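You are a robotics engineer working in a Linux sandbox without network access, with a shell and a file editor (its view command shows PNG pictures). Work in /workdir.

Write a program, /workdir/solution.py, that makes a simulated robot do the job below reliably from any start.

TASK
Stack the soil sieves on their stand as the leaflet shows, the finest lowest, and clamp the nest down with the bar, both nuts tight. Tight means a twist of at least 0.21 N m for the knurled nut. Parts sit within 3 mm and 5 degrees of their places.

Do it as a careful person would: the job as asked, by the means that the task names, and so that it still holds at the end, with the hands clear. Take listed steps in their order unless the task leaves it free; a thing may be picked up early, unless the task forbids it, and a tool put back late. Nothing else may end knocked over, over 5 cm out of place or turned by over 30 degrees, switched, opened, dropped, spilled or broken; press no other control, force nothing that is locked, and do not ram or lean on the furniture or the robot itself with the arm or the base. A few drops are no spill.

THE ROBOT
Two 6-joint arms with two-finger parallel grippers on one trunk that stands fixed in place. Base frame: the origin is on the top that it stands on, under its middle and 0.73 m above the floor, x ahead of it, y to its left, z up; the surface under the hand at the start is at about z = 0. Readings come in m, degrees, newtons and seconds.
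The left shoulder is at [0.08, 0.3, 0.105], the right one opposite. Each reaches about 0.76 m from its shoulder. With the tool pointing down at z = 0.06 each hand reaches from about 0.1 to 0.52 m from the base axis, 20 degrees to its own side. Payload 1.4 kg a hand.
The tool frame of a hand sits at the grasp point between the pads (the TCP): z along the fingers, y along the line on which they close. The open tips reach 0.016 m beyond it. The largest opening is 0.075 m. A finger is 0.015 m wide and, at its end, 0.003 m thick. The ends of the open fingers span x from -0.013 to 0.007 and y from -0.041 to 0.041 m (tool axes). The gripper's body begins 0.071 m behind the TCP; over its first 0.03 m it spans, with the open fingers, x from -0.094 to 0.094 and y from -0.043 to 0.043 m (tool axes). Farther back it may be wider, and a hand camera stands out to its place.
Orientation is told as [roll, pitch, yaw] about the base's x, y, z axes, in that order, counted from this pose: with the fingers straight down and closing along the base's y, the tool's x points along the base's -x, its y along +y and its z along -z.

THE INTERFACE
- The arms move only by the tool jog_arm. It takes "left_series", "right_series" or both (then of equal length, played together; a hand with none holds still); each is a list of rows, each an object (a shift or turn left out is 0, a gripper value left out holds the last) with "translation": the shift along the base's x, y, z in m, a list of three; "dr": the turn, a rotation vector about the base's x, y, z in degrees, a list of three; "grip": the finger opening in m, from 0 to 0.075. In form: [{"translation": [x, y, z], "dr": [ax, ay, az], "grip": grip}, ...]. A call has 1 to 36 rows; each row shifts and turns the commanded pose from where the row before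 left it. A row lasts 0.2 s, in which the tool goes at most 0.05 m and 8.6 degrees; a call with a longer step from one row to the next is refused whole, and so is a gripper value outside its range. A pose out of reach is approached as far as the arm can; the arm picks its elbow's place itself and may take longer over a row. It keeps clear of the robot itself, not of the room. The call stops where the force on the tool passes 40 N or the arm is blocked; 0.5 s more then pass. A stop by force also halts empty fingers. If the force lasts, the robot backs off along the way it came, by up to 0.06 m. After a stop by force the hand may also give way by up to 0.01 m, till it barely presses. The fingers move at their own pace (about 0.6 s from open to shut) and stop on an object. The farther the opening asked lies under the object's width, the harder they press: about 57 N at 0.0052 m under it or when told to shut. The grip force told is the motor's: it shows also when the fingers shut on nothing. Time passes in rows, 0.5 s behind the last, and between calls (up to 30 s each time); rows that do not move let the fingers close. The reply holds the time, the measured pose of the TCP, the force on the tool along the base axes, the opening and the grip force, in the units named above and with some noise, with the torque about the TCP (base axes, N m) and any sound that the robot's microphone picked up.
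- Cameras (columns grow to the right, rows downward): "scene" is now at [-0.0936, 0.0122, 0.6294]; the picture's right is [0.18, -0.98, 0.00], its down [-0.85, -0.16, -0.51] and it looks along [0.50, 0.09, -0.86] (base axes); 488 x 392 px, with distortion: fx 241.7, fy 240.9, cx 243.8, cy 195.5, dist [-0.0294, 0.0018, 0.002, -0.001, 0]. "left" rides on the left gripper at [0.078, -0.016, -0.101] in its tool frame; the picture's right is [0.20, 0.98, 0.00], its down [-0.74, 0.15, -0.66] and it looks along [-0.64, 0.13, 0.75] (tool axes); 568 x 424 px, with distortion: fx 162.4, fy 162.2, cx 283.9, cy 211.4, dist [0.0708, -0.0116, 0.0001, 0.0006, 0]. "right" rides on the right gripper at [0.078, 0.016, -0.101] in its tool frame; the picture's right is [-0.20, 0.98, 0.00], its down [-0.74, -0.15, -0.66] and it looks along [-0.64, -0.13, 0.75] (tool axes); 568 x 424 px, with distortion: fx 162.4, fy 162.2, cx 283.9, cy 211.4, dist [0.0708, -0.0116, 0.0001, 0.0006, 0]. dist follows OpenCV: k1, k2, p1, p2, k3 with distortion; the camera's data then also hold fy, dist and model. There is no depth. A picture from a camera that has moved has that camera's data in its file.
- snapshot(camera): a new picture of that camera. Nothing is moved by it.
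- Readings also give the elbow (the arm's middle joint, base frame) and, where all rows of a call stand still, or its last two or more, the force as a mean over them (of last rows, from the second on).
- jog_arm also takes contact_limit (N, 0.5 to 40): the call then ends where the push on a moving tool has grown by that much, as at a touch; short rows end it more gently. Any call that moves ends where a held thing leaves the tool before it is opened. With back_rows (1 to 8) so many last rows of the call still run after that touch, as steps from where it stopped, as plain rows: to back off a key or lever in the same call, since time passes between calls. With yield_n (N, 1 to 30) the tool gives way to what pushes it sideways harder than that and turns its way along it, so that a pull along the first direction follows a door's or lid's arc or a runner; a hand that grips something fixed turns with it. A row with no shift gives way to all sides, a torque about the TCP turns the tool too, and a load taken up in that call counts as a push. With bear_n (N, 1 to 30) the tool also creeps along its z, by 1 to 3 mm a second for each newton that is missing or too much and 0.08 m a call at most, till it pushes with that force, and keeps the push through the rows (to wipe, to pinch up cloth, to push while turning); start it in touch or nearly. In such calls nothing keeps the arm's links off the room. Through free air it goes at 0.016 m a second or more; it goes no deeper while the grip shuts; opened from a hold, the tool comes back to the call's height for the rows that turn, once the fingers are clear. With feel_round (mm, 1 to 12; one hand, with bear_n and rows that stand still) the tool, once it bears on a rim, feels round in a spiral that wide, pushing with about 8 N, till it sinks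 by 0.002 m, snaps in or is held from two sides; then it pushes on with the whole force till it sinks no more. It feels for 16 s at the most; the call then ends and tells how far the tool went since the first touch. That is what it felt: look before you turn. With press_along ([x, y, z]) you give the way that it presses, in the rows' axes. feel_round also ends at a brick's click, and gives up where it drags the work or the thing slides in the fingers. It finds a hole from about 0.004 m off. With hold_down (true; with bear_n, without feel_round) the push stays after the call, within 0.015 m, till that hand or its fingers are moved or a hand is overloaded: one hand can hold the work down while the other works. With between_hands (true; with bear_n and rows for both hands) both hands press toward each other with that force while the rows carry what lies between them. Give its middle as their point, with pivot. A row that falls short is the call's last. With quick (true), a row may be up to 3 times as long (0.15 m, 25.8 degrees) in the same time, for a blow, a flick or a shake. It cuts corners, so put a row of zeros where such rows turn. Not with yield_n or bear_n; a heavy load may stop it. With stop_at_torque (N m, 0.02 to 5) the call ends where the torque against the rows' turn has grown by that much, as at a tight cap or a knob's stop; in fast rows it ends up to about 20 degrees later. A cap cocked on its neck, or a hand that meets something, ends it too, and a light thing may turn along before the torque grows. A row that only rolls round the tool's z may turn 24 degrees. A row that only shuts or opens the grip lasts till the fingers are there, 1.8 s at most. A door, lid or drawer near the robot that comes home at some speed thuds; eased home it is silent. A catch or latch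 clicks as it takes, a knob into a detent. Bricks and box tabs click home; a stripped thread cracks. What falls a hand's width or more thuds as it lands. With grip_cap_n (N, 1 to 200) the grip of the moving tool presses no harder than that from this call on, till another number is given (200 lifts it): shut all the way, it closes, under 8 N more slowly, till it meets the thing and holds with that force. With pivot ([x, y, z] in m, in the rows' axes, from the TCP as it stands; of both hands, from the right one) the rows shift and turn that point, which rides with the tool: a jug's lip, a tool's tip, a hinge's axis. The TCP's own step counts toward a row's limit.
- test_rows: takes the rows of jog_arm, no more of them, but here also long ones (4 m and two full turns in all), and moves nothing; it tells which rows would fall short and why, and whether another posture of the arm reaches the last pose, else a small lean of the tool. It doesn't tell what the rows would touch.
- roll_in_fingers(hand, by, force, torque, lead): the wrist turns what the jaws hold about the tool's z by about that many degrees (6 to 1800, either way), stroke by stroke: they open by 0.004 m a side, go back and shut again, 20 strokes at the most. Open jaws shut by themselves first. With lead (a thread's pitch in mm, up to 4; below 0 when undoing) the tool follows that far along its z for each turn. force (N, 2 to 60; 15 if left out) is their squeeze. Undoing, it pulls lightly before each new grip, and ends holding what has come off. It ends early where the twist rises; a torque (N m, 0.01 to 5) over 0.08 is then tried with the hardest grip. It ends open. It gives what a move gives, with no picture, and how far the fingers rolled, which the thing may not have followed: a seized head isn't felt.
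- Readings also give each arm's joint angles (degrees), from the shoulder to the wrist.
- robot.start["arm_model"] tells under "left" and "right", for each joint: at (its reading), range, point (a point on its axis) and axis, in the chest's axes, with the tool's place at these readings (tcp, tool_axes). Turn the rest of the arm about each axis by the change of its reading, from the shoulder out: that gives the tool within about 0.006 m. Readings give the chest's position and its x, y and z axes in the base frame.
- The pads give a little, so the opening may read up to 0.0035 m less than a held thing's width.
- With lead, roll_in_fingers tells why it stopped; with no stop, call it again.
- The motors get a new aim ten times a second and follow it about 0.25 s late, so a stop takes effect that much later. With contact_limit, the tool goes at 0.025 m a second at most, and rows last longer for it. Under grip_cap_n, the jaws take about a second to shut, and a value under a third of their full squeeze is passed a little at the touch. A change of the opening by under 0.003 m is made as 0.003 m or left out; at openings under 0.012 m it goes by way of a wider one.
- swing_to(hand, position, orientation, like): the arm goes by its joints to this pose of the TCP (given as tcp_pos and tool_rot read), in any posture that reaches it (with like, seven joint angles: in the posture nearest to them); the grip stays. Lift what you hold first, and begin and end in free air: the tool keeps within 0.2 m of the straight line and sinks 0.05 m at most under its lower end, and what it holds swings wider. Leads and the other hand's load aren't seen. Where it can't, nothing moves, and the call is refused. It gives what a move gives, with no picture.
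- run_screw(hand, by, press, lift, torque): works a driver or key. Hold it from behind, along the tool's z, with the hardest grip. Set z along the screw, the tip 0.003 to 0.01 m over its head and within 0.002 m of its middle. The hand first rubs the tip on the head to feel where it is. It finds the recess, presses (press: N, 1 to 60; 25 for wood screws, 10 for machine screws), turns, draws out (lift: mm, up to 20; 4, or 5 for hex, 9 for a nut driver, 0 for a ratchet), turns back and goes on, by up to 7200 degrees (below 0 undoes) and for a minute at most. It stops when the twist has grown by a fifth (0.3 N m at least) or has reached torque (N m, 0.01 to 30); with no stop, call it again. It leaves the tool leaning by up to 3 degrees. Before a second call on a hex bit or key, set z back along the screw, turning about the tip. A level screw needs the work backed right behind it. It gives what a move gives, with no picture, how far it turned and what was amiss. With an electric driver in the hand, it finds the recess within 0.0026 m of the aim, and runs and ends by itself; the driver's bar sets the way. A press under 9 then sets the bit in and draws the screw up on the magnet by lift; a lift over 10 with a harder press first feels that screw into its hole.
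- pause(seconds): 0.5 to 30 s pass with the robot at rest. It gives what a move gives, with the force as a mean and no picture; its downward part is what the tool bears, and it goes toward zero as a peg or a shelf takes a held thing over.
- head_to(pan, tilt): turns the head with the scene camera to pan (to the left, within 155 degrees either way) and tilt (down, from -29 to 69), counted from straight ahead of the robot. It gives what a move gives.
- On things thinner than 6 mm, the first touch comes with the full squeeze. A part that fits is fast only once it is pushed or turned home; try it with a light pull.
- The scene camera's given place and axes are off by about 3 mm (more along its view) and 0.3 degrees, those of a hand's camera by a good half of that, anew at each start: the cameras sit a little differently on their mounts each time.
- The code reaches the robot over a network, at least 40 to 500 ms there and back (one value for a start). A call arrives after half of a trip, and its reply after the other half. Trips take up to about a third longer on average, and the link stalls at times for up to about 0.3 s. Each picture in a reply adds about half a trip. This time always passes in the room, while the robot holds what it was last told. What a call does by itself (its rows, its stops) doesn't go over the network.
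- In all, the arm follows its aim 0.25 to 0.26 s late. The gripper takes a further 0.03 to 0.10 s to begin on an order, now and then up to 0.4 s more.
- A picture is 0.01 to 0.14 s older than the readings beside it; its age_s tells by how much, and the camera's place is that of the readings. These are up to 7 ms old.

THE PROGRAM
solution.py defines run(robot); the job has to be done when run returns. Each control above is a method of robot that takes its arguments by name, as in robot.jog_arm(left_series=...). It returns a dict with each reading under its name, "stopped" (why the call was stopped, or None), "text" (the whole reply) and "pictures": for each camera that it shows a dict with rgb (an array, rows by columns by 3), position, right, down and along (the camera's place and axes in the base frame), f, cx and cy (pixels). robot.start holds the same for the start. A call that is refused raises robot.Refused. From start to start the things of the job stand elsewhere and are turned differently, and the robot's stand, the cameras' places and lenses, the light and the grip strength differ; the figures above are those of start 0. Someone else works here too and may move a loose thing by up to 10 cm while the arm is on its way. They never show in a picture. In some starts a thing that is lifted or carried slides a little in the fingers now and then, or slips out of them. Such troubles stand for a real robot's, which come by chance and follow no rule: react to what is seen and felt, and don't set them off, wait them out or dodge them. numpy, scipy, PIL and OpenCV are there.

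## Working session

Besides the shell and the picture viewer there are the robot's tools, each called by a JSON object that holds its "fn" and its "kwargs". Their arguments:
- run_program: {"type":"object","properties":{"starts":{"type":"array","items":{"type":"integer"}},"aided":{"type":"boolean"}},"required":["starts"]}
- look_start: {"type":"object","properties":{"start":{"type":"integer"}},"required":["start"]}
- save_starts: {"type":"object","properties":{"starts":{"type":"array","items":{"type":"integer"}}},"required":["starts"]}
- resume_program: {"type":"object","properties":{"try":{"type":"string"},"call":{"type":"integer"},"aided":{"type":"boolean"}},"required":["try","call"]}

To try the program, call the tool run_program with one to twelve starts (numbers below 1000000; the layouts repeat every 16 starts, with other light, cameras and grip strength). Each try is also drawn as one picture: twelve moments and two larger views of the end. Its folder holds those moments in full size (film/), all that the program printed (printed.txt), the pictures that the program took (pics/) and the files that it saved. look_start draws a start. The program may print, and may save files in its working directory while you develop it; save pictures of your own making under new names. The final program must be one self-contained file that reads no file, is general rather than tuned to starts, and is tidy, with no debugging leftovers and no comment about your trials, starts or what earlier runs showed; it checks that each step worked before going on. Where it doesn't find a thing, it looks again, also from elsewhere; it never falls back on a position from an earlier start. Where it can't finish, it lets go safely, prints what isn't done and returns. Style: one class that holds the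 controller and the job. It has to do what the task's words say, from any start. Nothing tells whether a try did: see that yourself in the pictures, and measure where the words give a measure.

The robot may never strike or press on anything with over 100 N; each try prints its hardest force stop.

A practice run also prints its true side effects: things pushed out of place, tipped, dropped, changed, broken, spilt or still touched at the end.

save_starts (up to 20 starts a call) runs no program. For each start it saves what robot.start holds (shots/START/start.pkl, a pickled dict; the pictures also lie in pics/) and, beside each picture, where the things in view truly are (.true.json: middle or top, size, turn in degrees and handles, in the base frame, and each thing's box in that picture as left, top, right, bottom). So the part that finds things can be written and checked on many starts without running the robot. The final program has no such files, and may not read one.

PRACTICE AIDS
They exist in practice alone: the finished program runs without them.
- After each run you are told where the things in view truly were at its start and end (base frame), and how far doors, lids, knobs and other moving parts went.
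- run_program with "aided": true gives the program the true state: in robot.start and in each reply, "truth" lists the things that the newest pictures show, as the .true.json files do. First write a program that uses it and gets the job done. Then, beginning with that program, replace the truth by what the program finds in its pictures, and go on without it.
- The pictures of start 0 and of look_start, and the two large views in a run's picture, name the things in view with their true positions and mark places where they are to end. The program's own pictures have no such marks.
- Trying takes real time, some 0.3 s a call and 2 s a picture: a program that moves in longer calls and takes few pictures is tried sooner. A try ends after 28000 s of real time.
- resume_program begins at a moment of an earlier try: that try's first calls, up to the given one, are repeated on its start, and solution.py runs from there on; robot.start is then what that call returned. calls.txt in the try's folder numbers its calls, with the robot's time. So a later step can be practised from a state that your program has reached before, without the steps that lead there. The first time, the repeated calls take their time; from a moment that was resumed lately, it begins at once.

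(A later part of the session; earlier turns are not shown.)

```bash
cd /workdir; cat src/b_vision.py
```

```text
# ------------------------------------------------------------------------------------------- vision

def view_of(picture):
    rgb = picture['rgb'].astype(np.float32)
    axes = Rotation.from_matrix(np.array([picture['right'], picture['down'], picture['along']]).T)
    return Rec(pose=frame(picture['position'], axes), dist=np.array(picture['dist'], float),
               lens=np.array([[picture['f'], 0, picture['cx']], [0, picture['fy'], picture['cy']], [0, 0, 1]]),
               fine=cv2.GaussianBlur(rgb, (0, 0), .6), soft=cv2.GaussianBlur(rgb, (0, 0), 1.3),
               hidden=np.zeros(rgb.shape[:2], np.uint8))


def project(view, points):
    depth = np.maximum(points[..., 2], 1e-3)
    x, y = points[..., 0] / depth, points[..., 1] / depth
    r = np.minimum(x * x + y * y, 5)
    k1, k2, p1, p2, k3 = view.dist
    return np.stack([view.lens[0, 0] * (x * k + 2 * p1 * x * y + p2 * (r + 2 * x * x)) + view.lens[0, 2],
                     view.lens[1, 1] * (y * k + p1 * (r + 2 * y * y) + 2 * p2 * x * y) + view.lens[1, 2]], -1)


def rays(view, pixels):
    flat = cv2.undistortPointsIter(pixels.reshape(-1, 1, 2), view.lens, view.dist, None, None, (3, 20, 1e-9))[:, 0]
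    return np.c_[flat, np.ones(len(flat))]


def sample(image, pixels):
    pixels = pixels.astype(np.float32)
    return cv2.remap(image, pixels[..., 0], pixels[..., 1], cv2.INTER_LINEAR, borderMode=cv2.BORDER_REPLICATE)


def in_sight(view, points):
    """Which of these points lie in the picture and not behind the robot."""
    pixels, size = project(view, points), np.array(view.hidden.shape[::-1])
    column, row = np.moveaxis(np.clip(pixels, 0, size - 1).astype(int), -1, 0)
    return (pixels > 3).all(-1) & (pixels < size - 4).all(-1) & (points[..., 2] > .01) & (view.hidden[row, column] == 0)


def hide(view, corners):
    """Marks the part of the picture that a convex piece of the robot covers."""
    outline = cv2.convexHull(np.clip(project(view, corners), -4000, 4000).round().astype(np.int32))
    cv2.fillConvexPoly(view.hidden, outline, 1)
    cv2.polylines(view.hidden, [outline], True, 1, 7)


def cast(bodies, directions):
    """For rays from the camera: how far they go, and the colour, the face and whether it is bare metal."""
    count = len(directions)
    seen = Rec(depth=np.full(count, 9.), colour=np.zeros((count, 3)) + TABLE[:3],
               face=np.full(count, -1), metal=np.zeros(count, bool))

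    def hit(depth, valid, colour, shade, face):
        valid = valid & (depth > 0) & (depth < seen.depth)
        if valid.any():
            seen.depth[valid], seen.face[valid], seen.metal[valid] = depth[valid], face, colour[3] > 0
            seen.colour[valid] = shade * colour[:3]

    number, shadows = 0, []
    with np.errstate(all='ignore'):
        for faces, pose in bodies:
            eye, way = inv(pose)[:3, 3], directions @ pose[:3, :3]
            level = (way[:, :2] ** 2).sum(1)
            for kind, xy, a, b, colour in faces:
                number += 3
                off = eye[:2] - xy
                if kind == 'disc':
                    depth = (a[1] - eye[2]) / way[:, 2]
                    radius = np.hypot(*(off + depth[:, None] * way[:, :2]).T)
                    hit(depth, (radius - a[0]) * (radius - b[0]) <= 0, colour, 1, number)
                elif kind == 'wall':
                    along = way[:, :2] @ off
                    root = np.sqrt(along ** 2 - level * (off @ off - a[0] ** 2))
                    for side, depth in enumerate([(-along - root) / level, (root - along) / level]):
                        height = eye[2] + depth * way[:, 2]
                        hit(depth, (height - a[1]) * (height - b[1]) <= 0, colour, (.85, .7)[side], number + side)
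                elif kind == 'shadow':
                    shadows.append((eye - (*xy, a[1]), way, a[0]))
                else:
                    low, high = (a - eye) / way, (b - eye) / way
                    entries = np.minimum(low, high)
                    depth = entries.max(1)
                    for axis, shade in enumerate((.78, .78, 1)):
                        hit(depth, (depth < np.maximum(low, high).min(1)) & (entries[:, axis] == depth), colour, shade, number + axis)
    shaded = np.zeros(count, bool)
    for eye, way, radius in shadows:
        x, y, z = (eye + seen.depth[:, None] * way).T
        shaded |= (np.hypot(x, y) < radius) & (z < 1e-4) & (z > -.06)
    seen.colour[shaded] *= .35
    return seen


def edge_points(faces, eye, pitch):
    """Points on the edges and silhouettes of faces, about pitch radians apart, and the edges' directions."""
    points, ways, circles = [], [], set()

    def count(length, place, least):
        return int(np.clip(length / (pitch * norm(place - eye)), least, 120))

    def line(a, b):
        a, b = np.array(a, float), np.array(b, float)
        n = count(norm(b - a), (a + b) / 2, 1)
        points.append(a + (np.arange(n)[:, None] + .5) / n * (b - a))
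        ways.append(np.tile((b - a) / norm(b - a), (n, 1)))

    for kind, xy, a, b, _ in faces:
        if kind == 'box':
            for corner, axis in product(product(*zip(a, b)), range(3)):
                if corner[axis] == a[axis]:
                    line(corner, np.where(np.arange(3) == axis, b, corner))
            continue
        for radius, height in (a, b):
            if kind != 'shadow' and radius > 0 and (xy, radius, height) not in circles:
                circles.add((xy, radius, height))
                t = np.linspace(0, 2 * np.pi, count(2 * np.pi * radius, np.array([*xy, height]), 10), endpoint=False)
                points.append(np.c_[radius * np.cos(t), radius * np.sin(t), 0 * t] + [*xy, height])
                ways.append(np.c_[-np.sin(t), np.cos(t), 0 * t])
        if kind == 'wall':
            off = eye[:2] - xy
            for t in np.arctan2(off[1], off[0]) + np.arccos(min(1, a[0] / norm(off))) * np.array([-1, 1]):
                foot = xy + a[0] * np.array([np.cos(t), np.sin(t)])
                line([*foot, a[1]], [*foot, b[1]])
    return np.vstack(points), np.vstack(ways)


def outline(view, faces, pose, others, spacing=3):
    """The edges that the picture should show of a thing, each with the change of colour across it."""
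    points, ways = edge_points(faces, inv(pose)[:3, 3], spacing / view.lens[0, 0])
    shown = in_sight(view, carry(pose, points))
    if shown.sum() < 8:
        return None
    points, ways = points[shown], ways[shown]
    places = carry(pose, points)
    pixels, ranges = project(view, places), norm(places, axis=1)
    normals = (project(view, carry(pose, points + 1e-4 * ways)) - pixels) @ [[0, 1], [-1, 0]]
    normals /= np.maximum(norm(normals, axis=1), 1e-12)[:, None]
    seen = cast([(faces, pose), *others],
                np.vstack([places / ranges[:, None], rays(view, np.vstack([pixels + .6 * normals, pixels - .6 * normals]))]))
    on, ahead, behind = np.arange(3 * len(points)).reshape(3, -1)
    change = seen.colour[ahead] - seen.colour[behind]
    chroma = change - change.mean(1, keepdims=True)
    coloured = norm(chroma, axis=1) > 45
    metal = (seen.metal[ahead] | seen.metal[behind]) & (norm(change, axis=1) < 120) & ~coloured
    keep = (seen.depth[on] > ranges - .0006) & (seen.face[ahead] != seen.face[behind]) & (metal | (norm(change, axis=1) > 20))
    if keep.sum() < 8:
        return None
    change[coloured], change[metal] = (chroma + .5 * (change - chroma))[coloured], 23
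    contrast = norm(change[keep], axis=1)
    return Rec(points=points[keep], pixels=pixels[keep], normals=normals[keep], metal=metal[keep],
               change=change[keep] / contrast[:, None], weight=np.clip(contrast / 80, .3, 1))


def nearest_edges(view, edges, reach):
    """How many pixels off each expected edge the picture has one, and how sure that is."""
    offsets = np.arange(-reach - 1, reach + 1.01, .25)
    profile = (sample(view.fine, edges.pixels[:, None] + offsets[:, None] * edges.normals[:, None]) * edges.change[:, None]).sum(2)
    slope, offsets = profile[:, 4:] - profile[:, :-4], offsets[3:-3]
    slope = np.where(edges.metal[:, None], abs(slope), slope)
    before, here, after = slope[:, :-2], slope[:, 1:-1], slope[:, 2:]
    merit = ((here >= after) & (here > before)) * np.clip(here, 0, 30) * np.exp(-.5 * (offsets / (.6 * reach)) ** 2)
    best = np.arange(len(merit)), merit.argmax(1)
    offset = offsets[best[1]] + .125 * (before - after)[best] / np.minimum((before - 2 * here + after)[best], -1e-6)
    sure = np.clip((here[best] - 3) / 12, 0, 1) * (merit[best] > 0)
    return np.where(sure > 0, offset, 0), sure


def refine(view, faces, pose, guess, covariance, others):
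    """Draws a pose onto the nearest edges of the picture."""
    prior = inv(covariance)
    for reach in (3, 2, 1.5):
        edges = outline(view, faces, pose, others)
        if edges is None:
            return None
        offset, sure = nearest_edges(view, edges, reach)
        goal = edges.pixels + offset[:, None] * edges.normals
        for _ in range(4):
            places = carry(pose, edges.points)
            pixels = project(view, places)
            miss = ((goal - pixels) * edges.normals).sum(1)
            slope = ((project(view, places + 1e-5 * np.eye(3)[:, None]) - pixels) * edges.normals).sum(2).T / 1e-5
            slope = np.c_[slope, np.cross(places - pose[:3, 3], slope)]
            weight = 2 * sure * edges.weight / (1 + (miss / (.3 * reach)) ** 2)
            information = slope.T @ (slope * weight[:, None])
            pose = stepped(pose, np.linalg.solve(information + prior, slope.T @ (weight * miss) - prior @ gap(pose, guess)))
    return Rec(pose=pose, information=information, surprise=gap(pose, guess) @ prior @ gap(pose, guess),
               score=np.average(sure * np.exp(-miss ** 2), weights=edges.weight), evidence=edges.weight.sum())


def fit(view, faces, guess, covariance, others=()):
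    """The pose before the camera in which the faces best match the picture, or None if they are out of sight."""
    edges = outline(view, faces, guess, others, 5)
    if edges is None:
        return None
    random, root = np.random.default_rng(0), np.linalg.cholesky(covariance)
    few = random.permutation(len(edges.points))[:160]
    arms, across, weight = edges.points[few] @ guess[:3, :3].T, 1.5 * edges.normals[few], edges.weight[few]

    def merit(draws):
        steps = draws @ root.T
        turned = arms @ Rotation.from_rotvec(steps[:, 3:]).as_matrix().transpose(0, 2, 1)
        pixels = project(view, turned + (guess[:3, 3] + steps[:, :3])[:, None])
        slope = ((sample(view.soft, pixels + across) - sample(view.soft, pixels - across)) * edges.change[few]).sum(2)
        slope = np.where(edges.metal[few], .6 * abs(slope), slope)
        return np.tanh(slope / (40 * weight)) @ weight / weight.sum() - .003 * (draws ** 2).sum(1)

    draws = np.vstack([np.zeros(6), 1.1 * random.normal(size=(1200, 6))])
    draws = draws[np.argsort(-merit(draws))[:20]]
    for scale in (.5, .35, .25, .18, .12, .08, .05):
        nearby = draws[:, None] + scale * random.normal(size=(len(draws), 25, 6)) * (np.arange(25) > 0)[:, None]
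        draws = nearby[np.arange(len(draws)), merit(nearby.reshape(-1, 6)).reshape(len(draws), -1).argmax(1)]
    fits = [refine(view, faces, stepped(guess, root @ draw), guess, covariance, others)
            for draw in (np.zeros(6), *draws[np.argsort(-merit(draws))[[0, 3]]])]
    return max(filter(None, fits), key=lambda found: found.score - .003 * found.surprise, default=None)


def paint_on(view, pose):
    """The name of the paint that the wall of a sieve at this pose has in the picture."""
    wall = carry(pose @ turn(Z, np.arange(0, 360, 4)), [(.0487, 0, .024)])[:, 0]
    colours = sample(view.fine, project(view, wall)[None])[0] / np.median(view.fine[::8, ::8], (0, 1))
    tint = (colours - colours.mean(1, keepdims=True))[in_sight(view, wall)].sum(0)
    return max(SIEVES, key=lambda name: tint @ PAINT[name][:3] / PAINT[name][:3].std())


CELL = .003
GRID = np.stack(np.meshgrid(np.arange(-.05, .85, CELL), np.arange(-.95, .95, CELL), 0, indexing='ij'), -1)[:, :, 0]
VIVID = 2.5 * np.eye(3) - .5


def top_view(view, eye, known):
    """The picture laid onto the table top, as its difference from the bare table, with the known things left out."""
    points = carry(inv(eye), GRID)
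    image, valid = sample(view.fine, project(view, points)), in_sight(view, points) & (GRID[..., 0] < .74)
    coarse = points[1::3, 1::3]
    taken = (cast(known, coarse.reshape(-1, 3)).face >= 0).reshape(coarse.shape[:2]).astype(np.uint8)
    valid &= cv2.resize(cv2.dilate(taken, np.ones((2, 2))), valid.shape[::-1]) == 0
    small, usable = image[::4, ::4], (valid & (abs(GRID[..., 1]) < .7))[::4, ::4]
    if usable.sum() < 30:
        return Rec(image=0 * image, valid=0 * valid)
    table = overall = np.median(small[usable], 0) + 1
    for tolerance, blur in ((.15, 12), (.1, 8), (.07, 6)):
        bare = (usable * np.exp(-((small / table - 1) ** 2).mean(2) / tolerance ** 2)).astype(np.float32)[..., None]
        table = ((cv2.GaussianBlur(small * bare, (0, 0), blur) + 1e-3 * overall)
                 / (cv2.GaussianBlur(bare, (0, 0), blur)[..., None] + 1e-3))
    return Rec(image=(image / cv2.resize(table, valid.shape[::-1]) - 1) @ VIVID * valid[..., None], valid=valid)


def spot(top, eye, kind, rests, low, high):
    """The places between the corners low and high that look like a thing in one of its rests, each with its merit."""
    size = max(norm(pose[:2, 3]) + norm(size[:-1]) for pose, size in kind.solids)
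    half = int(size / CELL) + 14
    tile = int(np.clip(eye[2, 3] * .2 / CELL, 10, 40)) * (1 if len(rests) == 1 else 2)
    pad = half + tile
    image = cv2.copyMakeBorder(top.image.astype(np.float32), *[pad] * 4, cv2.BORDER_CONSTANT)
    power, valid = (image ** 2).sum(2), np.pad(top.valid, pad).astype(np.float32)
    window = GRID[:2 * half + 1, :2 * half + 1] - GRID[half, half]
    first, last = ((np.clip([low, high], (0, -.75), (.72, .75)) - GRID[0, 0, :2]) / CELL).astype(int)
    found = []
    for i, j in product(range(first[0], last[0], tile), range(first[1], last[1], tile)):
        area = np.s_[i + tile:i + 2 * pad, j + tile:j + 2 * pad]
        if power[area].sum() < 1:
            continue
        middle = GRID[0, 0] + CELL * np.array([i + tile // 2, j + tile // 2, 0])
        directions = carry(inv(eye), window + middle).reshape(-1, 3)
        for rest in rests:
            seen = cast([(kind.faces, inv(eye) @ placed(*middle[:2], *rest))], directions)
            body = (seen.face >= 0).reshape(window.shape[:2]).astype(np.float32)
            shadow = .3 * cv2.GaussianBlur(body, (0, 0), 3) * (1 - body)
            model = (seen.colour.reshape(window.shape) / TABLE[:3] - 1) @ VIVID - shadow[..., None]
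            mask = cv2.dilate(body, cv2.getStructuringElement(cv2.MORPH_ELLIPSE, (9, 9)))
            model = cv2.GaussianBlur(model.astype(np.float32), (0, 0), .8) * mask[..., None]
            energy, relief = (model ** 2).sum(2), model - mask[..., None] * model.sum((0, 1)) / (mask.sum() + 1)
            shared, there, expected, contrast = (cv2.matchTemplate(a[area], b, cv2.TM_CCORR) for a, b in
                                                 ((image, model), (power, mask), (valid, energy), (image, relief)))
            level = sum(cv2.matchTemplate(image[area][..., c], mask, cv2.TM_CCORR) ** 2 for c in range(3)) / (mask.sum() + 1)
            likeness = 2 * shared / (there + .7 * expected + .3 * energy.sum() + 1e-6)
            pattern = contrast / np.sqrt((np.maximum(there - level, 0) + .02 * energy.sum() + 1e-6) * ((relief ** 2).sum() + 1e-6))
            merit = (2 * np.maximum(likeness, pattern) + pattern) / 3
            for _ in range(2):
                cell = np.unravel_index(merit.argmax(), merit.shape)
                found.append((merit[cell], *(GRID[0, 0, :2] + CELL * np.add((i, j), cell)), *rest))
                cv2.circle(merit, (int(cell[1]), int(cell[0])), 12, 0, -1)
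    best = []
    for merit, *place in sorted(found, reverse=True):
        free = distance(np.array([[*place[:2], .01, 0]]), FIXTURES) > .012
        if merit > .42 and free and all(norm(np.subtract(place[:2], other[:2])) > .03 for _, other in best):
            best.append((merit, place))
    return best[:8]
```

```bash
cd /workdir; cat src/c_control.py
```

```text
# ------------------------------------------------------------------------------ controller and job

# The filter's state starts with 30 numbers for each arm: the offsets of its joints, their play, their sag under
# gravity, and the seats of its camera and its shoulder. Then come the scene camera's seat, and x, y, z, yaw, roll
# and pitch of each thing: on the table, or in the stand's frame once it is mounted.
ARM_ERRORS = np.r_[1, 1, 1.5, 2.5, 3.5, 4, [.08] * 3, [.12] * 3, [.5] * 6, [.0017] * 3, [.0035] * 3, .01, .01, .004, [.009] * 3]
SCENE_ERRORS = np.r_[.003, .003, .005, [.006] * 3]
SLOTS = {'left': np.arange(30), 'right': np.arange(30, 60), 'scene': np.arange(60, 66)}
NAMES = ('leaflet', 'stand', 'packet', 'lid', *SIEVES, 'pan', 'nut 1', 'nut 2', 'bar')
HOVER, TWIST = .04, .4
PARKED = np.array([0., -35, 80, 55, 0, 0])
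BALL = np.array([way / norm(way) for way in product((-1, 0, 1), repeat=3) if any(way)])


class SieveJob:
    """Drives the robot through the job. A step that goes wrong raises RuntimeError, and is then tried anew."""

    def __init__(self, robot):
        self.robot, self.now = robot, robot.start
        self.random = np.random.default_rng(0)
        self.things = {name: Rec(name=name, kind=KINDS[name.split()[0]], handling=HANDLING.get(name.split()[0]),
                                 slots=66 + 6 * i + np.arange(6), known=False, fallen=False, mounted=False, seated=False,
                                 rod=0, down=False, tight=False)
                       for i, name in enumerate(NAMES)}
        self.stand = self.things['stand']
        self.stack = [self.things[name] for name in ('pan', *SIEVES, 'lid', 'bar')]
        self.nuts = [self.things['nut 1'], self.things['nut 2']]
        self.covariance = np.diag(np.r_[ARM_ERRORS, ARM_ERRORS, SCENE_ERRORS, np.zeros(6 * len(NAMES))] ** 2)
        self.state = np.zeros(len(self.covariance))
        self.mounts = {hand: inv(self.reading(hand)) @ view_of(robot.start['pictures'][hand]).pose for hand in SIDE}
        self.last_seen_from = {hand: backward(SHOULDER[hand], self.reading(hand)) for hand in SIDE}
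        self.aims = {hand: self.reading(hand) for hand in SIDE}
        self.loads = dict.fromkeys(SIDE)
        self.surveyed = False
        self.twist = TWIST

    # ------------------------------------------------------------------------------ where things are

    def reading(self, hand):
        return frame(self.now[f'{hand}_tcp_pos'], Rotation.from_euler('xyz', self.now[f'{hand}_tool_rot'], degrees=True)) @ DOWN

    def opening(self, hand):
        return self.now[f'{hand}_gripper_width']

    def joint_errors(self, hand, q, state=None):
        offset, play, sag = (self.state if state is None else state)[SLOTS[hand][:18]].reshape(3, 6)
        return offset + play + sag * weight_on(q)

    def joints(self, hand):
        """The true joint angles."""
        q = backward(SHOULDER[hand], self.reading(hand))
        return q + self.joint_errors(hand, q)

    def as_read(self, hand, q):
        return q - self.joint_errors(hand, q - self.joint_errors(hand, q))

    def shoulder(self, hand, state=None):
        return stepped(SHOULDER[hand], (self.state if state is None else state)[SLOTS[hand][24:]])

    def tool(self, hand, q=None):
        """The true pose of the tool, now or at the true joint angles q."""
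        return forward(self.shoulder(hand), self.joints(hand) if q is None else q)

    def posture(self, hand, tool):
        return backward(self.shoulder(hand), tool)

    def mount(self, hand, state=None):
        return stepped(self.mounts[hand], (self.state if state is None else state)[SLOTS[hand][18:24]])

    def eye(self, view, state=None):
        """The true pose of the camera that took a picture."""
        state = self.state if state is None else state
        if view.camera == 'scene':
            return view.pose @ stepped(np.eye(4), state[SLOTS['scene']])
        q = view.q + self.joint_errors(view.camera, view.q, state)
        return forward(self.shoulder(view.camera, state), q) @ self.mount(view.camera, state)

    def pose(self, thing, state=None):
        pose = placed(*(self.state if state is None else state)[thing.slots])
        return self.pose(self.stand, state) @ pose if thing.mounted else pose

    def hold(self, hand):
        """The pose of the held part in the tool's frame."""
        return self.mount(hand) @ self.loads[hand].pose

    def assume(self, thing, place, doubt, mounted=False):
        """Takes a thing to lie at a place, give or take doubt. Unless it is mounted or has fallen, it lies flat."""
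        thing.known, thing.mounted = True, mounted
        self.state[thing.slots] = place
        self.covariance[thing.slots] = self.covariance[:, thing.slots] = 0
        self.loosen(thing, doubt, doubt / 2 if mounted else doubt * thing.fallen)

    def loosen(self, thing, across, up):
        size, has_heading = thing.kind.size, len(thing.kind.upright) > 1 or self.state[thing.slots[5]] % 180
        turning = np.degrees(np.array([1.6 * across * bool(has_heading), up, up]) / size)
        self.covariance[thing.slots, thing.slots] += np.square([across, across, up, *turning])

    def lose(self, thing):
        thing.known = thing.mounted = thing.seated = thing.down = thing.tight = False

    def standing(self, but=()):
        return [thing for thing in self.things.values() if thing.known and not any(thing is other for other in but)]

    def nest(self):
        return [thing for thing in self.standing() if thing.mounted]

    # --------------------------------------------------------------------------------------- looking

    def look(self, camera):
        view = view_of(self.robot.snapshot(camera=camera)['pictures'][camera])
        view.camera = camera
        if camera in SIDE:
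            view.q = backward(SHOULDER[camera], view.pose @ inv(self.mounts[camera]))
            self.forget_play(camera, view.q)
            self.hide_fingers(view)
        to_camera = inv(self.eye(view))
        for hand in SIDE.keys() - {camera}:
            spheres = np.vstack([arm_spheres(self.shoulder(hand), self.joints(hand)),
                                 placed_spheres(self.tool(hand), np.vstack(hand_spheres(hand, self.opening(hand))))])
            for *centre, radius in placed_spheres(to_camera, spheres):
                if centre[2] > 1.5 * radius:
                    hide(view, centre + 1.1 * radius * BALL)
        return view

    def forget_play(self, hand, q):
        """A joint that has moved lies anew within its play."""
        kept, slots = np.exp(-abs(q - self.last_seen_from[hand]) / 8 - .03), SLOTS[hand][6:12]
        self.state[slots] *= kept
        self.covariance[slots] *= kept[:, None]
        self.covariance[:, slots] *= kept
        self.covariance[slots, slots] += (1 - kept ** 2) * ARM_ERRORS[6:12] ** 2
        self.last_seen_from[hand] = q

    def hide_fingers(self, view):
        to_camera, half = inv(self.mount(view.camera)), self.opening(view.camera) / 2
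        pieces = [[(x, side * (half + y), z) for z, thickness, *edges in sections for x in edges for y in (0, thickness)]
                  for side in (-1, 1) for sections in (FINGER_SECTIONS[:3], FINGER_SECTIONS[2:])]
        pieces += [product((.01, -.097), (-.045, .045), (-.064, -.09)), product((-.015, -.05), (-.03, .03), (-.09, -.17))]
        for corners in pieces:
            hide(view, carry(to_camera, list(corners)))

    def bodies(self, view, but=()):
        """The faces and the pose before the camera of all that is known."""
        to_camera = inv(self.eye(view))
        bodies = [(thing.kind.faces, to_camera @ self.pose(thing)) for thing in self.standing(but)]
        return bodies + [(load.thing.kind.faces, to_camera @ self.tool(hand) @ self.hold(hand))
                         for hand, load in self.loads.items() if load and not any(load.thing is other for other in but)]

    def expect(self, view, thing, state):
        """Where a thing should lie before the camera, and how that depends on the state."""
        pose = inv(self.eye(view, state)) @ self.pose(thing, state)
        slopes = np.zeros((6, len(state)))
        for slot in {*SLOTS[view.camera], *thing.slots, *self.stand.slots}:
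            nudged = state + 1e-6 * (np.arange(len(state)) == slot)
            slopes[:, slot] = gap(inv(self.eye(view, nudged)) @ self.pose(thing, nudged), pose) / 1e-6
        return pose, slopes

    def match(self, view, thing):
        """The best match of a thing with a picture near its place, or None if too little of it would show.
        The stand is matched together with the parts that are seated on it."""
        parts = [part for part in self.nest() if part.seated and thing is self.stand]
        faces = thing.kind.faces + [face for part in parts for face in raised(part.kind.faces, *self.state[part.slots[:3]])]
        guess, slopes = self.expect(view, thing, self.state)
        doubt = 1.5 * slopes @ self.covariance @ slopes.T + spread(.0008, .4)
        found = fit(view, faces, guess, doubt, self.bodies(view, [thing, *parts]))
        if found is None or found.evidence < 12:
            return None
        if thing.name in SIEVES and paint_on(view, found.pose) != thing.name:
            found.score = 0
        found.guess, found.doubt = guess, doubt
        return found

    def sight(self, view, thing):
        """Whether a thing is at its place, or None if the picture can't tell. What is seen goes into the filter."""
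        found = self.match(view, thing)
        if found is None:
            return None
        if found.score < .45 or found.surprise > 25:
            return False
        place, size = found.guess[:3, 3], thing.kind.size
        blur = thing.kind.blur * norm(place) / view.lens[0, 0]
        noise = spread(blur, np.degrees(blur / size))
        noise[:3, :3] += np.outer(place, place) * (blur / size) ** 2
        pull, state = np.linalg.solve(found.doubt, gap(found.pose, found.guess)), self.state
        for _ in range(3):
            guess, slopes = self.expect(view, thing, state)
            news = found.information @ (gap(found.pose, guess) + slopes @ (state - self.state)) + pull
            gain = self.covariance @ slopes.T @ inv(np.eye(6) + found.information @ (noise + slopes @ self.covariance @ slopes.T))
            state = self.state + gain @ news
        covariance = self.covariance - gain @ found.information @ slopes @ self.covariance
        self.state, self.covariance = state, (covariance + covariance.T) / 2
        return True

    def candidates(self, view, thing, near, reach, rests):
        """The places within reach of a point where a picture may show a thing."""
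        eye = self.eye(view)
        top = top_view(view, eye, self.bodies(view, [thing] + (self.nest() if thing is self.stand else [])))
        found = [each for rest in rests for each in spot(top, eye, thing.kind, rest, near - reach, near + reach)]
        return [(merit, place) for merit, place in found if view.camera == 'scene' or norm(place[:2] - eye[:2, 3]) < .4]

    def seek(self, view, thing, reach):
        """Searches a picture for a thing, within reach of where it was last thought to be."""
        last, rests = self.state[thing.slots], [thing.kind.upright]
        if thing.fallen:
            rests += [list(group) for _, group in groupby(thing.kind.fallen, lambda rest: rest[3])]
        state, covariance, before = self.state.copy(), self.covariance.copy(), dict(vars(thing))
        best, best_place, doubt = 1.12, None, .005 + .004 * thing.kind.blur
        for merit, place in self.candidates(view, thing, last[:2], reach, rests):
            if thing is self.stand and before['known']:
                place[3] += 180 * round((last[3] - place[3]) / 180)
            self.assume(thing, place, doubt)
            found = self.match(view, thing)
            if found and found.score > .48 and merit + found.score - .003 * found.surprise > best:
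                best = merit + found.score - .003 * found.surprise
                best_place = [*(self.eye(view) @ found.pose)[:2, 3], *place[2:]]
        if best_place:
            self.assume(thing, best_place, doubt)
            if self.sight(view, thing):
                return True
        self.state, self.covariance = state, covariance
        vars(thing).update(before)
        return False

    def check_stand(self, view):
        """Makes sure of the stand. If it is not quite where it should be, both it and the arm are doubted."""
        if self.sight(view, self.stand) is False:
            slots = SLOTS[view.camera]
            self.covariance[slots, slots] += (ARM_ERRORS / 4) ** 2
            self.loosen(self.stand, .004, 0)
            if not self.sight(view, self.stand):
                raise RuntimeError('the stand is not as it was')

    def review(self, view, reach=.8, but=()):
        """Checks the loose things that a picture shows within reach, and follows those that have been moved."""
        place = self.eye(view)[:3, 3]
        near = [thing for thing in self.standing(but) if not thing.mounted and norm(self.pose(thing)[:3, 3] - place) < reach]
        for thing in [thing for thing in near if self.sight(view, thing) is False]:
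            self.seek(view, thing, .14)

    def viewpoint(self, hand, target, span, unlike=()):
        """Joint angles in free air from which the hand's camera sees a point, as unlike some others as can be."""
        outward = np.degrees(np.arctan2(*(target - SHOULDER[hand][:3, 3])[1::-1]))
        azimuth, tilt, roll = self.random.uniform((-55, 0, -35), (55, 55, 35), (400, 3)).T
        cameras = pointing(outward + azimuth, tilt) @ turn(Z, roll) @ self.mount(hand)
        askew = self.random.uniform(-.4, .4, (400, 3)) * (1, 1, 0) + (0, 0, 1)
        cameras[:, :3, 3] = target - span * np.einsum('nij,nj->ni', cameras[:, :3, :3], askew)
        q = self.posture(hand, cameras @ inv(self.mount(hand)))
        q = q[self.leeway(hand, q) > 5]
        room = self.clearance(hand, q)
        if not len(q) or room.max() < .025:
            return None
        novelty = np.min([norm(q - other, axis=1) for other in unlike] + [np.full(len(q), 70)], 0)
        return q[np.argmax(np.minimum(room, .06) * 2000 + novelty)]

    def look_at(self, hand, target, span, unlike=()):
        q = self.viewpoint(hand, np.array(target, float), span, unlike)
        if q is None:
            return None
        self.travel(hand, q)
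        return self.look(hand)

    def find(self, thing):
        """Searches for a thing: close by at the likely places that the scene camera shows, on the stand, and
        at last all over the table with the hands' cameras."""
        self.lose(thing)
        for pan in (0, 35, -35):
            self.park_both()
            self.turn_head(pan)
            places = self.candidates(self.look('scene'), thing, np.zeros(2), 2, [thing.kind.upright])
            if any(self.inspect(thing, *place[:2], .08) for _, place in places[:3]):
                return
            if pan == 0 and thing.fallen and self.find_on_stand(thing):
                return
        for side, (x, y) in product((-1, 1), ((.45, .05), (.2, .1), (.55, .3), (.35, .35), (.45, .55), (.2, .5))):
            if self.inspect(thing, x, y * side, .25) and self.inspect(thing, *self.state[thing.slots[:2]], .08):
                return
        self.lose(thing)
        raise RuntimeError(f'the {thing.name} is not to be found')

    def inspect(self, thing, x, y, reach):
        """Looks for a thing round a point of the table with the nearer hand that can."""
        self.state[thing.slots[:2]] = x, y
        for hand in sorted(SIDE, key=lambda hand: -y * SIDE[hand]):
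            self.park(OTHER[hand])
            view = self.look_at(hand, (x, y, 0), .12 + .8 * reach + thing.kind.size)
            if view:
                return self.seek(view, thing, reach)
        return False

    def find_on_stand(self, part):
        """Looks whether a part has fallen onto its seat."""
        for hand in SIDE:
            self.park(OTHER[hand])
            view = self.look_at(hand, self.seat(part)[:3, 3], .2)
            if view:
                self.sight(view, self.stand)
                self.assume(part, (part.rod * ROD_OFFSET, 0, part.handling.seat + .004, 0, 0, 0), .012, True)
                if self.sight(view, part):
                    return True
                self.lose(part)
        return False

    def turn_head(self, pan):
        if norm(np.subtract(self.now['head pan, tilt'], (pan, 56))) > 1:
            self.now = self.robot.head_to(pan=pan, tilt=56)

    def watch(self, view):
        """Finds how the held part lies in the fingers; tells whether it is still there. Once it has been seen
        there, it can only slide and swing between the pads."""
        load, to_camera = self.loads[view.camera], inv(self.mount(view.camera))
        axes = np.kron(np.eye(2), to_camera[:3, :3])
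        axes[:3, 3:] = np.cross(to_camera[:3, :3].T, load.pose[:3, 3] - to_camera[:3, 3]).T
        across, skew = (.0001, .002) if load.seen else (.0012, .02)
        for slide, swing in ((.001, .02), (.004, .12)):
            slip = axes @ np.diag(np.square([slide, across, slide, skew, swing, skew])) @ axes.T
            found = fit(view, load.thing.kind.faces, load.pose, slip, self.bodies(view, [load.thing]))
            if found and found.score > .45 and found.surprise < 16:
                if found.surprise > 1 or not load.seen:
                    load.pose, load.seen = found.pose, True
                return True
        return False

    # ---------------------------------------------------------------------------------------- moving

    def leeway(self, hand, q):
        return np.minimum(leeway(self.as_read(hand, q)), leeway(q) + 2)

    def solids(self, touching=()):
        """What stands in the way. Of things that may be touched, only the stand's rods count."""
        solids = []
        for thing in self.standing():
            first = 2 * any(thing is other for other in touching)
            solids += [(self.pose(thing) @ pose, size) for pose, size in thing.kind.solids[first:]]
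        sides = [self.state[thing.slots[1]] for thing in self.standing()]
        walls = [slab((-1, max([.46] + sides) + .13, 0), (1, 2, 1)), slab((-1, -2, 0), (1, min([-.46] + sides) - .16, 1))]
        return solids + FIXTURES + walls + ([] if touching else [TABLE_TOP])

    def clearance(self, hand, q, opening=None, load=None, touching=()):
        """The room around the arm at each of the joint angles q. The load is a thing with its pose in the tool's
        frame; it and the fingers may come up to the table and to other things if they are touching these."""
        if load is None and self.loads[hand]:
            load = self.loads[hand].thing, self.hold(hand)
        fingers, body = hand_spheres(hand, self.opening(hand) if opening is None else opening)
        if load:
            fingers = np.vstack([fingers, placed_spheres(load[1], cover(load[0].kind.solids))])
        tool, other = self.tool(hand, q), OTHER[hand]
        body = np.concatenate([placed_spheres(tool, body), arm_spheres(self.shoulder(hand), q)[..., 3:, :]], -2)
        knots = [*arm_spheres(self.shoulder(other), self.joints(other))[::2, :3], *carry(self.tool(other), [(0, 0, -.04), (0, 0, -.13)])]
        other_arm = [(shift(*centre), np.array([.09, .09])) for centre in knots]
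        return np.minimum(distance(body, self.solids() + other_arm),
                          distance(placed_spheres(tool, fingers), self.solids(touching) + other_arm))

    def route(self, hand, goal, opening):
        """A short and roomy path of joint angles to the goal, over waypoints whose legs are checked as needed."""
        def strain(q, room):
            tipped = lean(self.tool(hand, q) @ self.hold(hand)) if self.loads[hand] else 0
            height = self.tool(hand, q)[:, 2, 3] - .08
            awkward = np.where(height < 0, height / .02, height / .08 * bool(self.loads[hand]))
            return 1 + (np.maximum(.03 - room, 0) / .008) ** 2 + awkward ** 2 + (tipped / 12) ** 2

        def shortest(nodes, neighbours):
            lengths = norm((nodes[:, None] - nodes) * (7, 7, 5, 3, 3, 2), axis=2) / 1000
            near = lengths.argsort().argsort() <= neighbours
            strains = strain(nodes, self.clearance(hand, nodes, opening))
            costs, checked = np.where(near | near.T, lengths * np.sqrt(np.outer(strains, strains)) + .02, np.inf), set()
            while len(checked) < 1000:
                total, previous = dijkstra(costs, indices=0, return_predecessors=True)
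                if np.isinf(total[-1]):
                    break
                path = [len(nodes) - 1]
                while path[0]:
                    path.insert(0, previous[path[0]])
                legs = set(zip(path, path[1:])) - checked
                if not legs:
                    return nodes[path]
                for i, j in legs:
                    q = np.linspace(nodes[i], nodes[j], int(lengths[i, j] / .012) + 3)
                    room = self.clearance(hand, q, opening)
                    costs[i, j] = lengths[i, j] * strain(q, room).mean() + .02 if room.min() > least else np.inf
                checked |= legs
            raise RuntimeError(f'there is no free way for the {hand} hand')

        start = self.joints(hand)
        ends = np.array([start, goal])
        least = min(.005, self.clearance(hand, ends, opening).min() - .002)
        bearing, out, up = np.array(list(product(np.radians(range(0, 360, 30)), (.06, .13), (.005, .05)))).T
        escapes = np.vstack([shift(out * np.cos(bearing), out * np.sin(bearing), up), shift(z=[.02, .05, .1])])
        mixed = self.tool(hand, start + self.random.random((300, 1)) * (goal - start))
        mixed = shift(*self.random.uniform((-.17, -.15, 0), (.1, .15, .2), (300, 3)).T) @ mixed
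        nodes = self.posture(hand, np.vstack([mixed, *(escapes @ end for end in self.tool(hand, ends))]))
        nodes = nodes[self.leeway(hand, nodes) > 2]
        nodes = nodes[self.clearance(hand, nodes, opening) > .008]
        return shortest(shortest(np.vstack([start, nodes, goal]), 30), len(nodes))

    def jog(self, hand, rows, **options):
        """Plays rows, and tells why they were stopped, if they were."""
        for first in range(0, len(rows), 36):
            self.now = self.robot.jog_arm(**{f'{hand}_series': rows[first:first + 36]}, **options)
            why = self.now['stopped'] or next((text for key, text in self.now.items() if 'out of reach' in key), None)
            if why:
                self.aims[hand] = self.reading(hand)
                return why
        return None

    def follow(self, hand, path, grip=None, **options):
        """Leads the tool through a path of true joint angles. Half of what the soft joints left undone of the
        last move is made up for; the rest is friction, which comes and goes."""
        poses = [between(self.reading(hand), self.aims[hand], 2)[1], *forward(SHOULDER[hand], self.as_read(hand, path))]
        steps = [gap(b, a) for a, b in zip(poses, poses[1:])]
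        rows = [{'translation': step[:3].tolist(), 'dr': np.degrees(step[3:]).tolist()} for step in steps]
        if grip is not None:
            rows[0]['grip'] = grip
        self.aims[hand] = poses[-1]
        return self.jog(hand, rows + [{}], **options)

    def travel(self, hand, goal, grip=None):
        """Goes to the true joint angles of the goal, round whatever is in the way."""
        corners = self.route(hand, goal, max(grip or 0, self.opening(hand)))
        fine = np.vstack([np.linspace(a, b, 61)[1:] for a, b in zip(corners, corners[1:])])
        poses = self.tool(hand, np.vstack([corners[0], fine]))
        steps = np.array([gap(b, a) for a, b in zip(poses, poses[1:])])
        pace = np.clip(.012 + .4 * self.clearance(hand, fine), .012, .035)
        clock = np.cumsum(np.maximum(norm(steps[:, :3], axis=1) / pace, np.degrees(norm(steps[:, 3:], axis=1)) / (200 * pace)))
        ticks = np.linspace(0, clock[-1], int(clock[-1]) + 2)[1:]
        if why := self.follow(hand, np.array([np.interp(ticks, clock, angles) for angles in fine.T]).T, grip):
            raise RuntimeError(f'the {hand} arm was stopped: {why}')

    def park(self, hand):
        if abs(self.joints(hand) - PARKED).max() > 12:
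            self.travel(hand, PARKED)

    def park_both(self):
        for hand in SIDE:
            self.park(hand)

    def move(self, hand, goal, pace=.008, **options):
        """Takes the tool straight to a true pose, and tells why it was stopped, if it was."""
        step = gap(goal, self.tool(hand))
        count = int(max(norm(step[:3]) / pace, np.degrees(norm(step[3:])) / 5)) + 1
        path = self.posture(hand, between(self.tool(hand), goal, count)[1:])
        if self.leeway(hand, path).min() < -2:
            raise RuntimeError(f'the place is out of the {hand} arm\'s reach')
        return self.follow(hand, path, **options)

    def reach(self, hand, goal, within):
        """Moves to a true pose, again if it takes that to get there."""
        for _ in range(3):
            miss = gap(goal, self.tool(hand))
            if max(norm(miss[:3]), .06 * norm(miss[3:])) > within and (why := self.move(hand, goal)):
                raise RuntimeError(f'the {hand} arm was stopped: {why}')

    def grip(self, hand, opening, **options):
        self.jog(hand, [{'grip': float(opening)}], **options)
```

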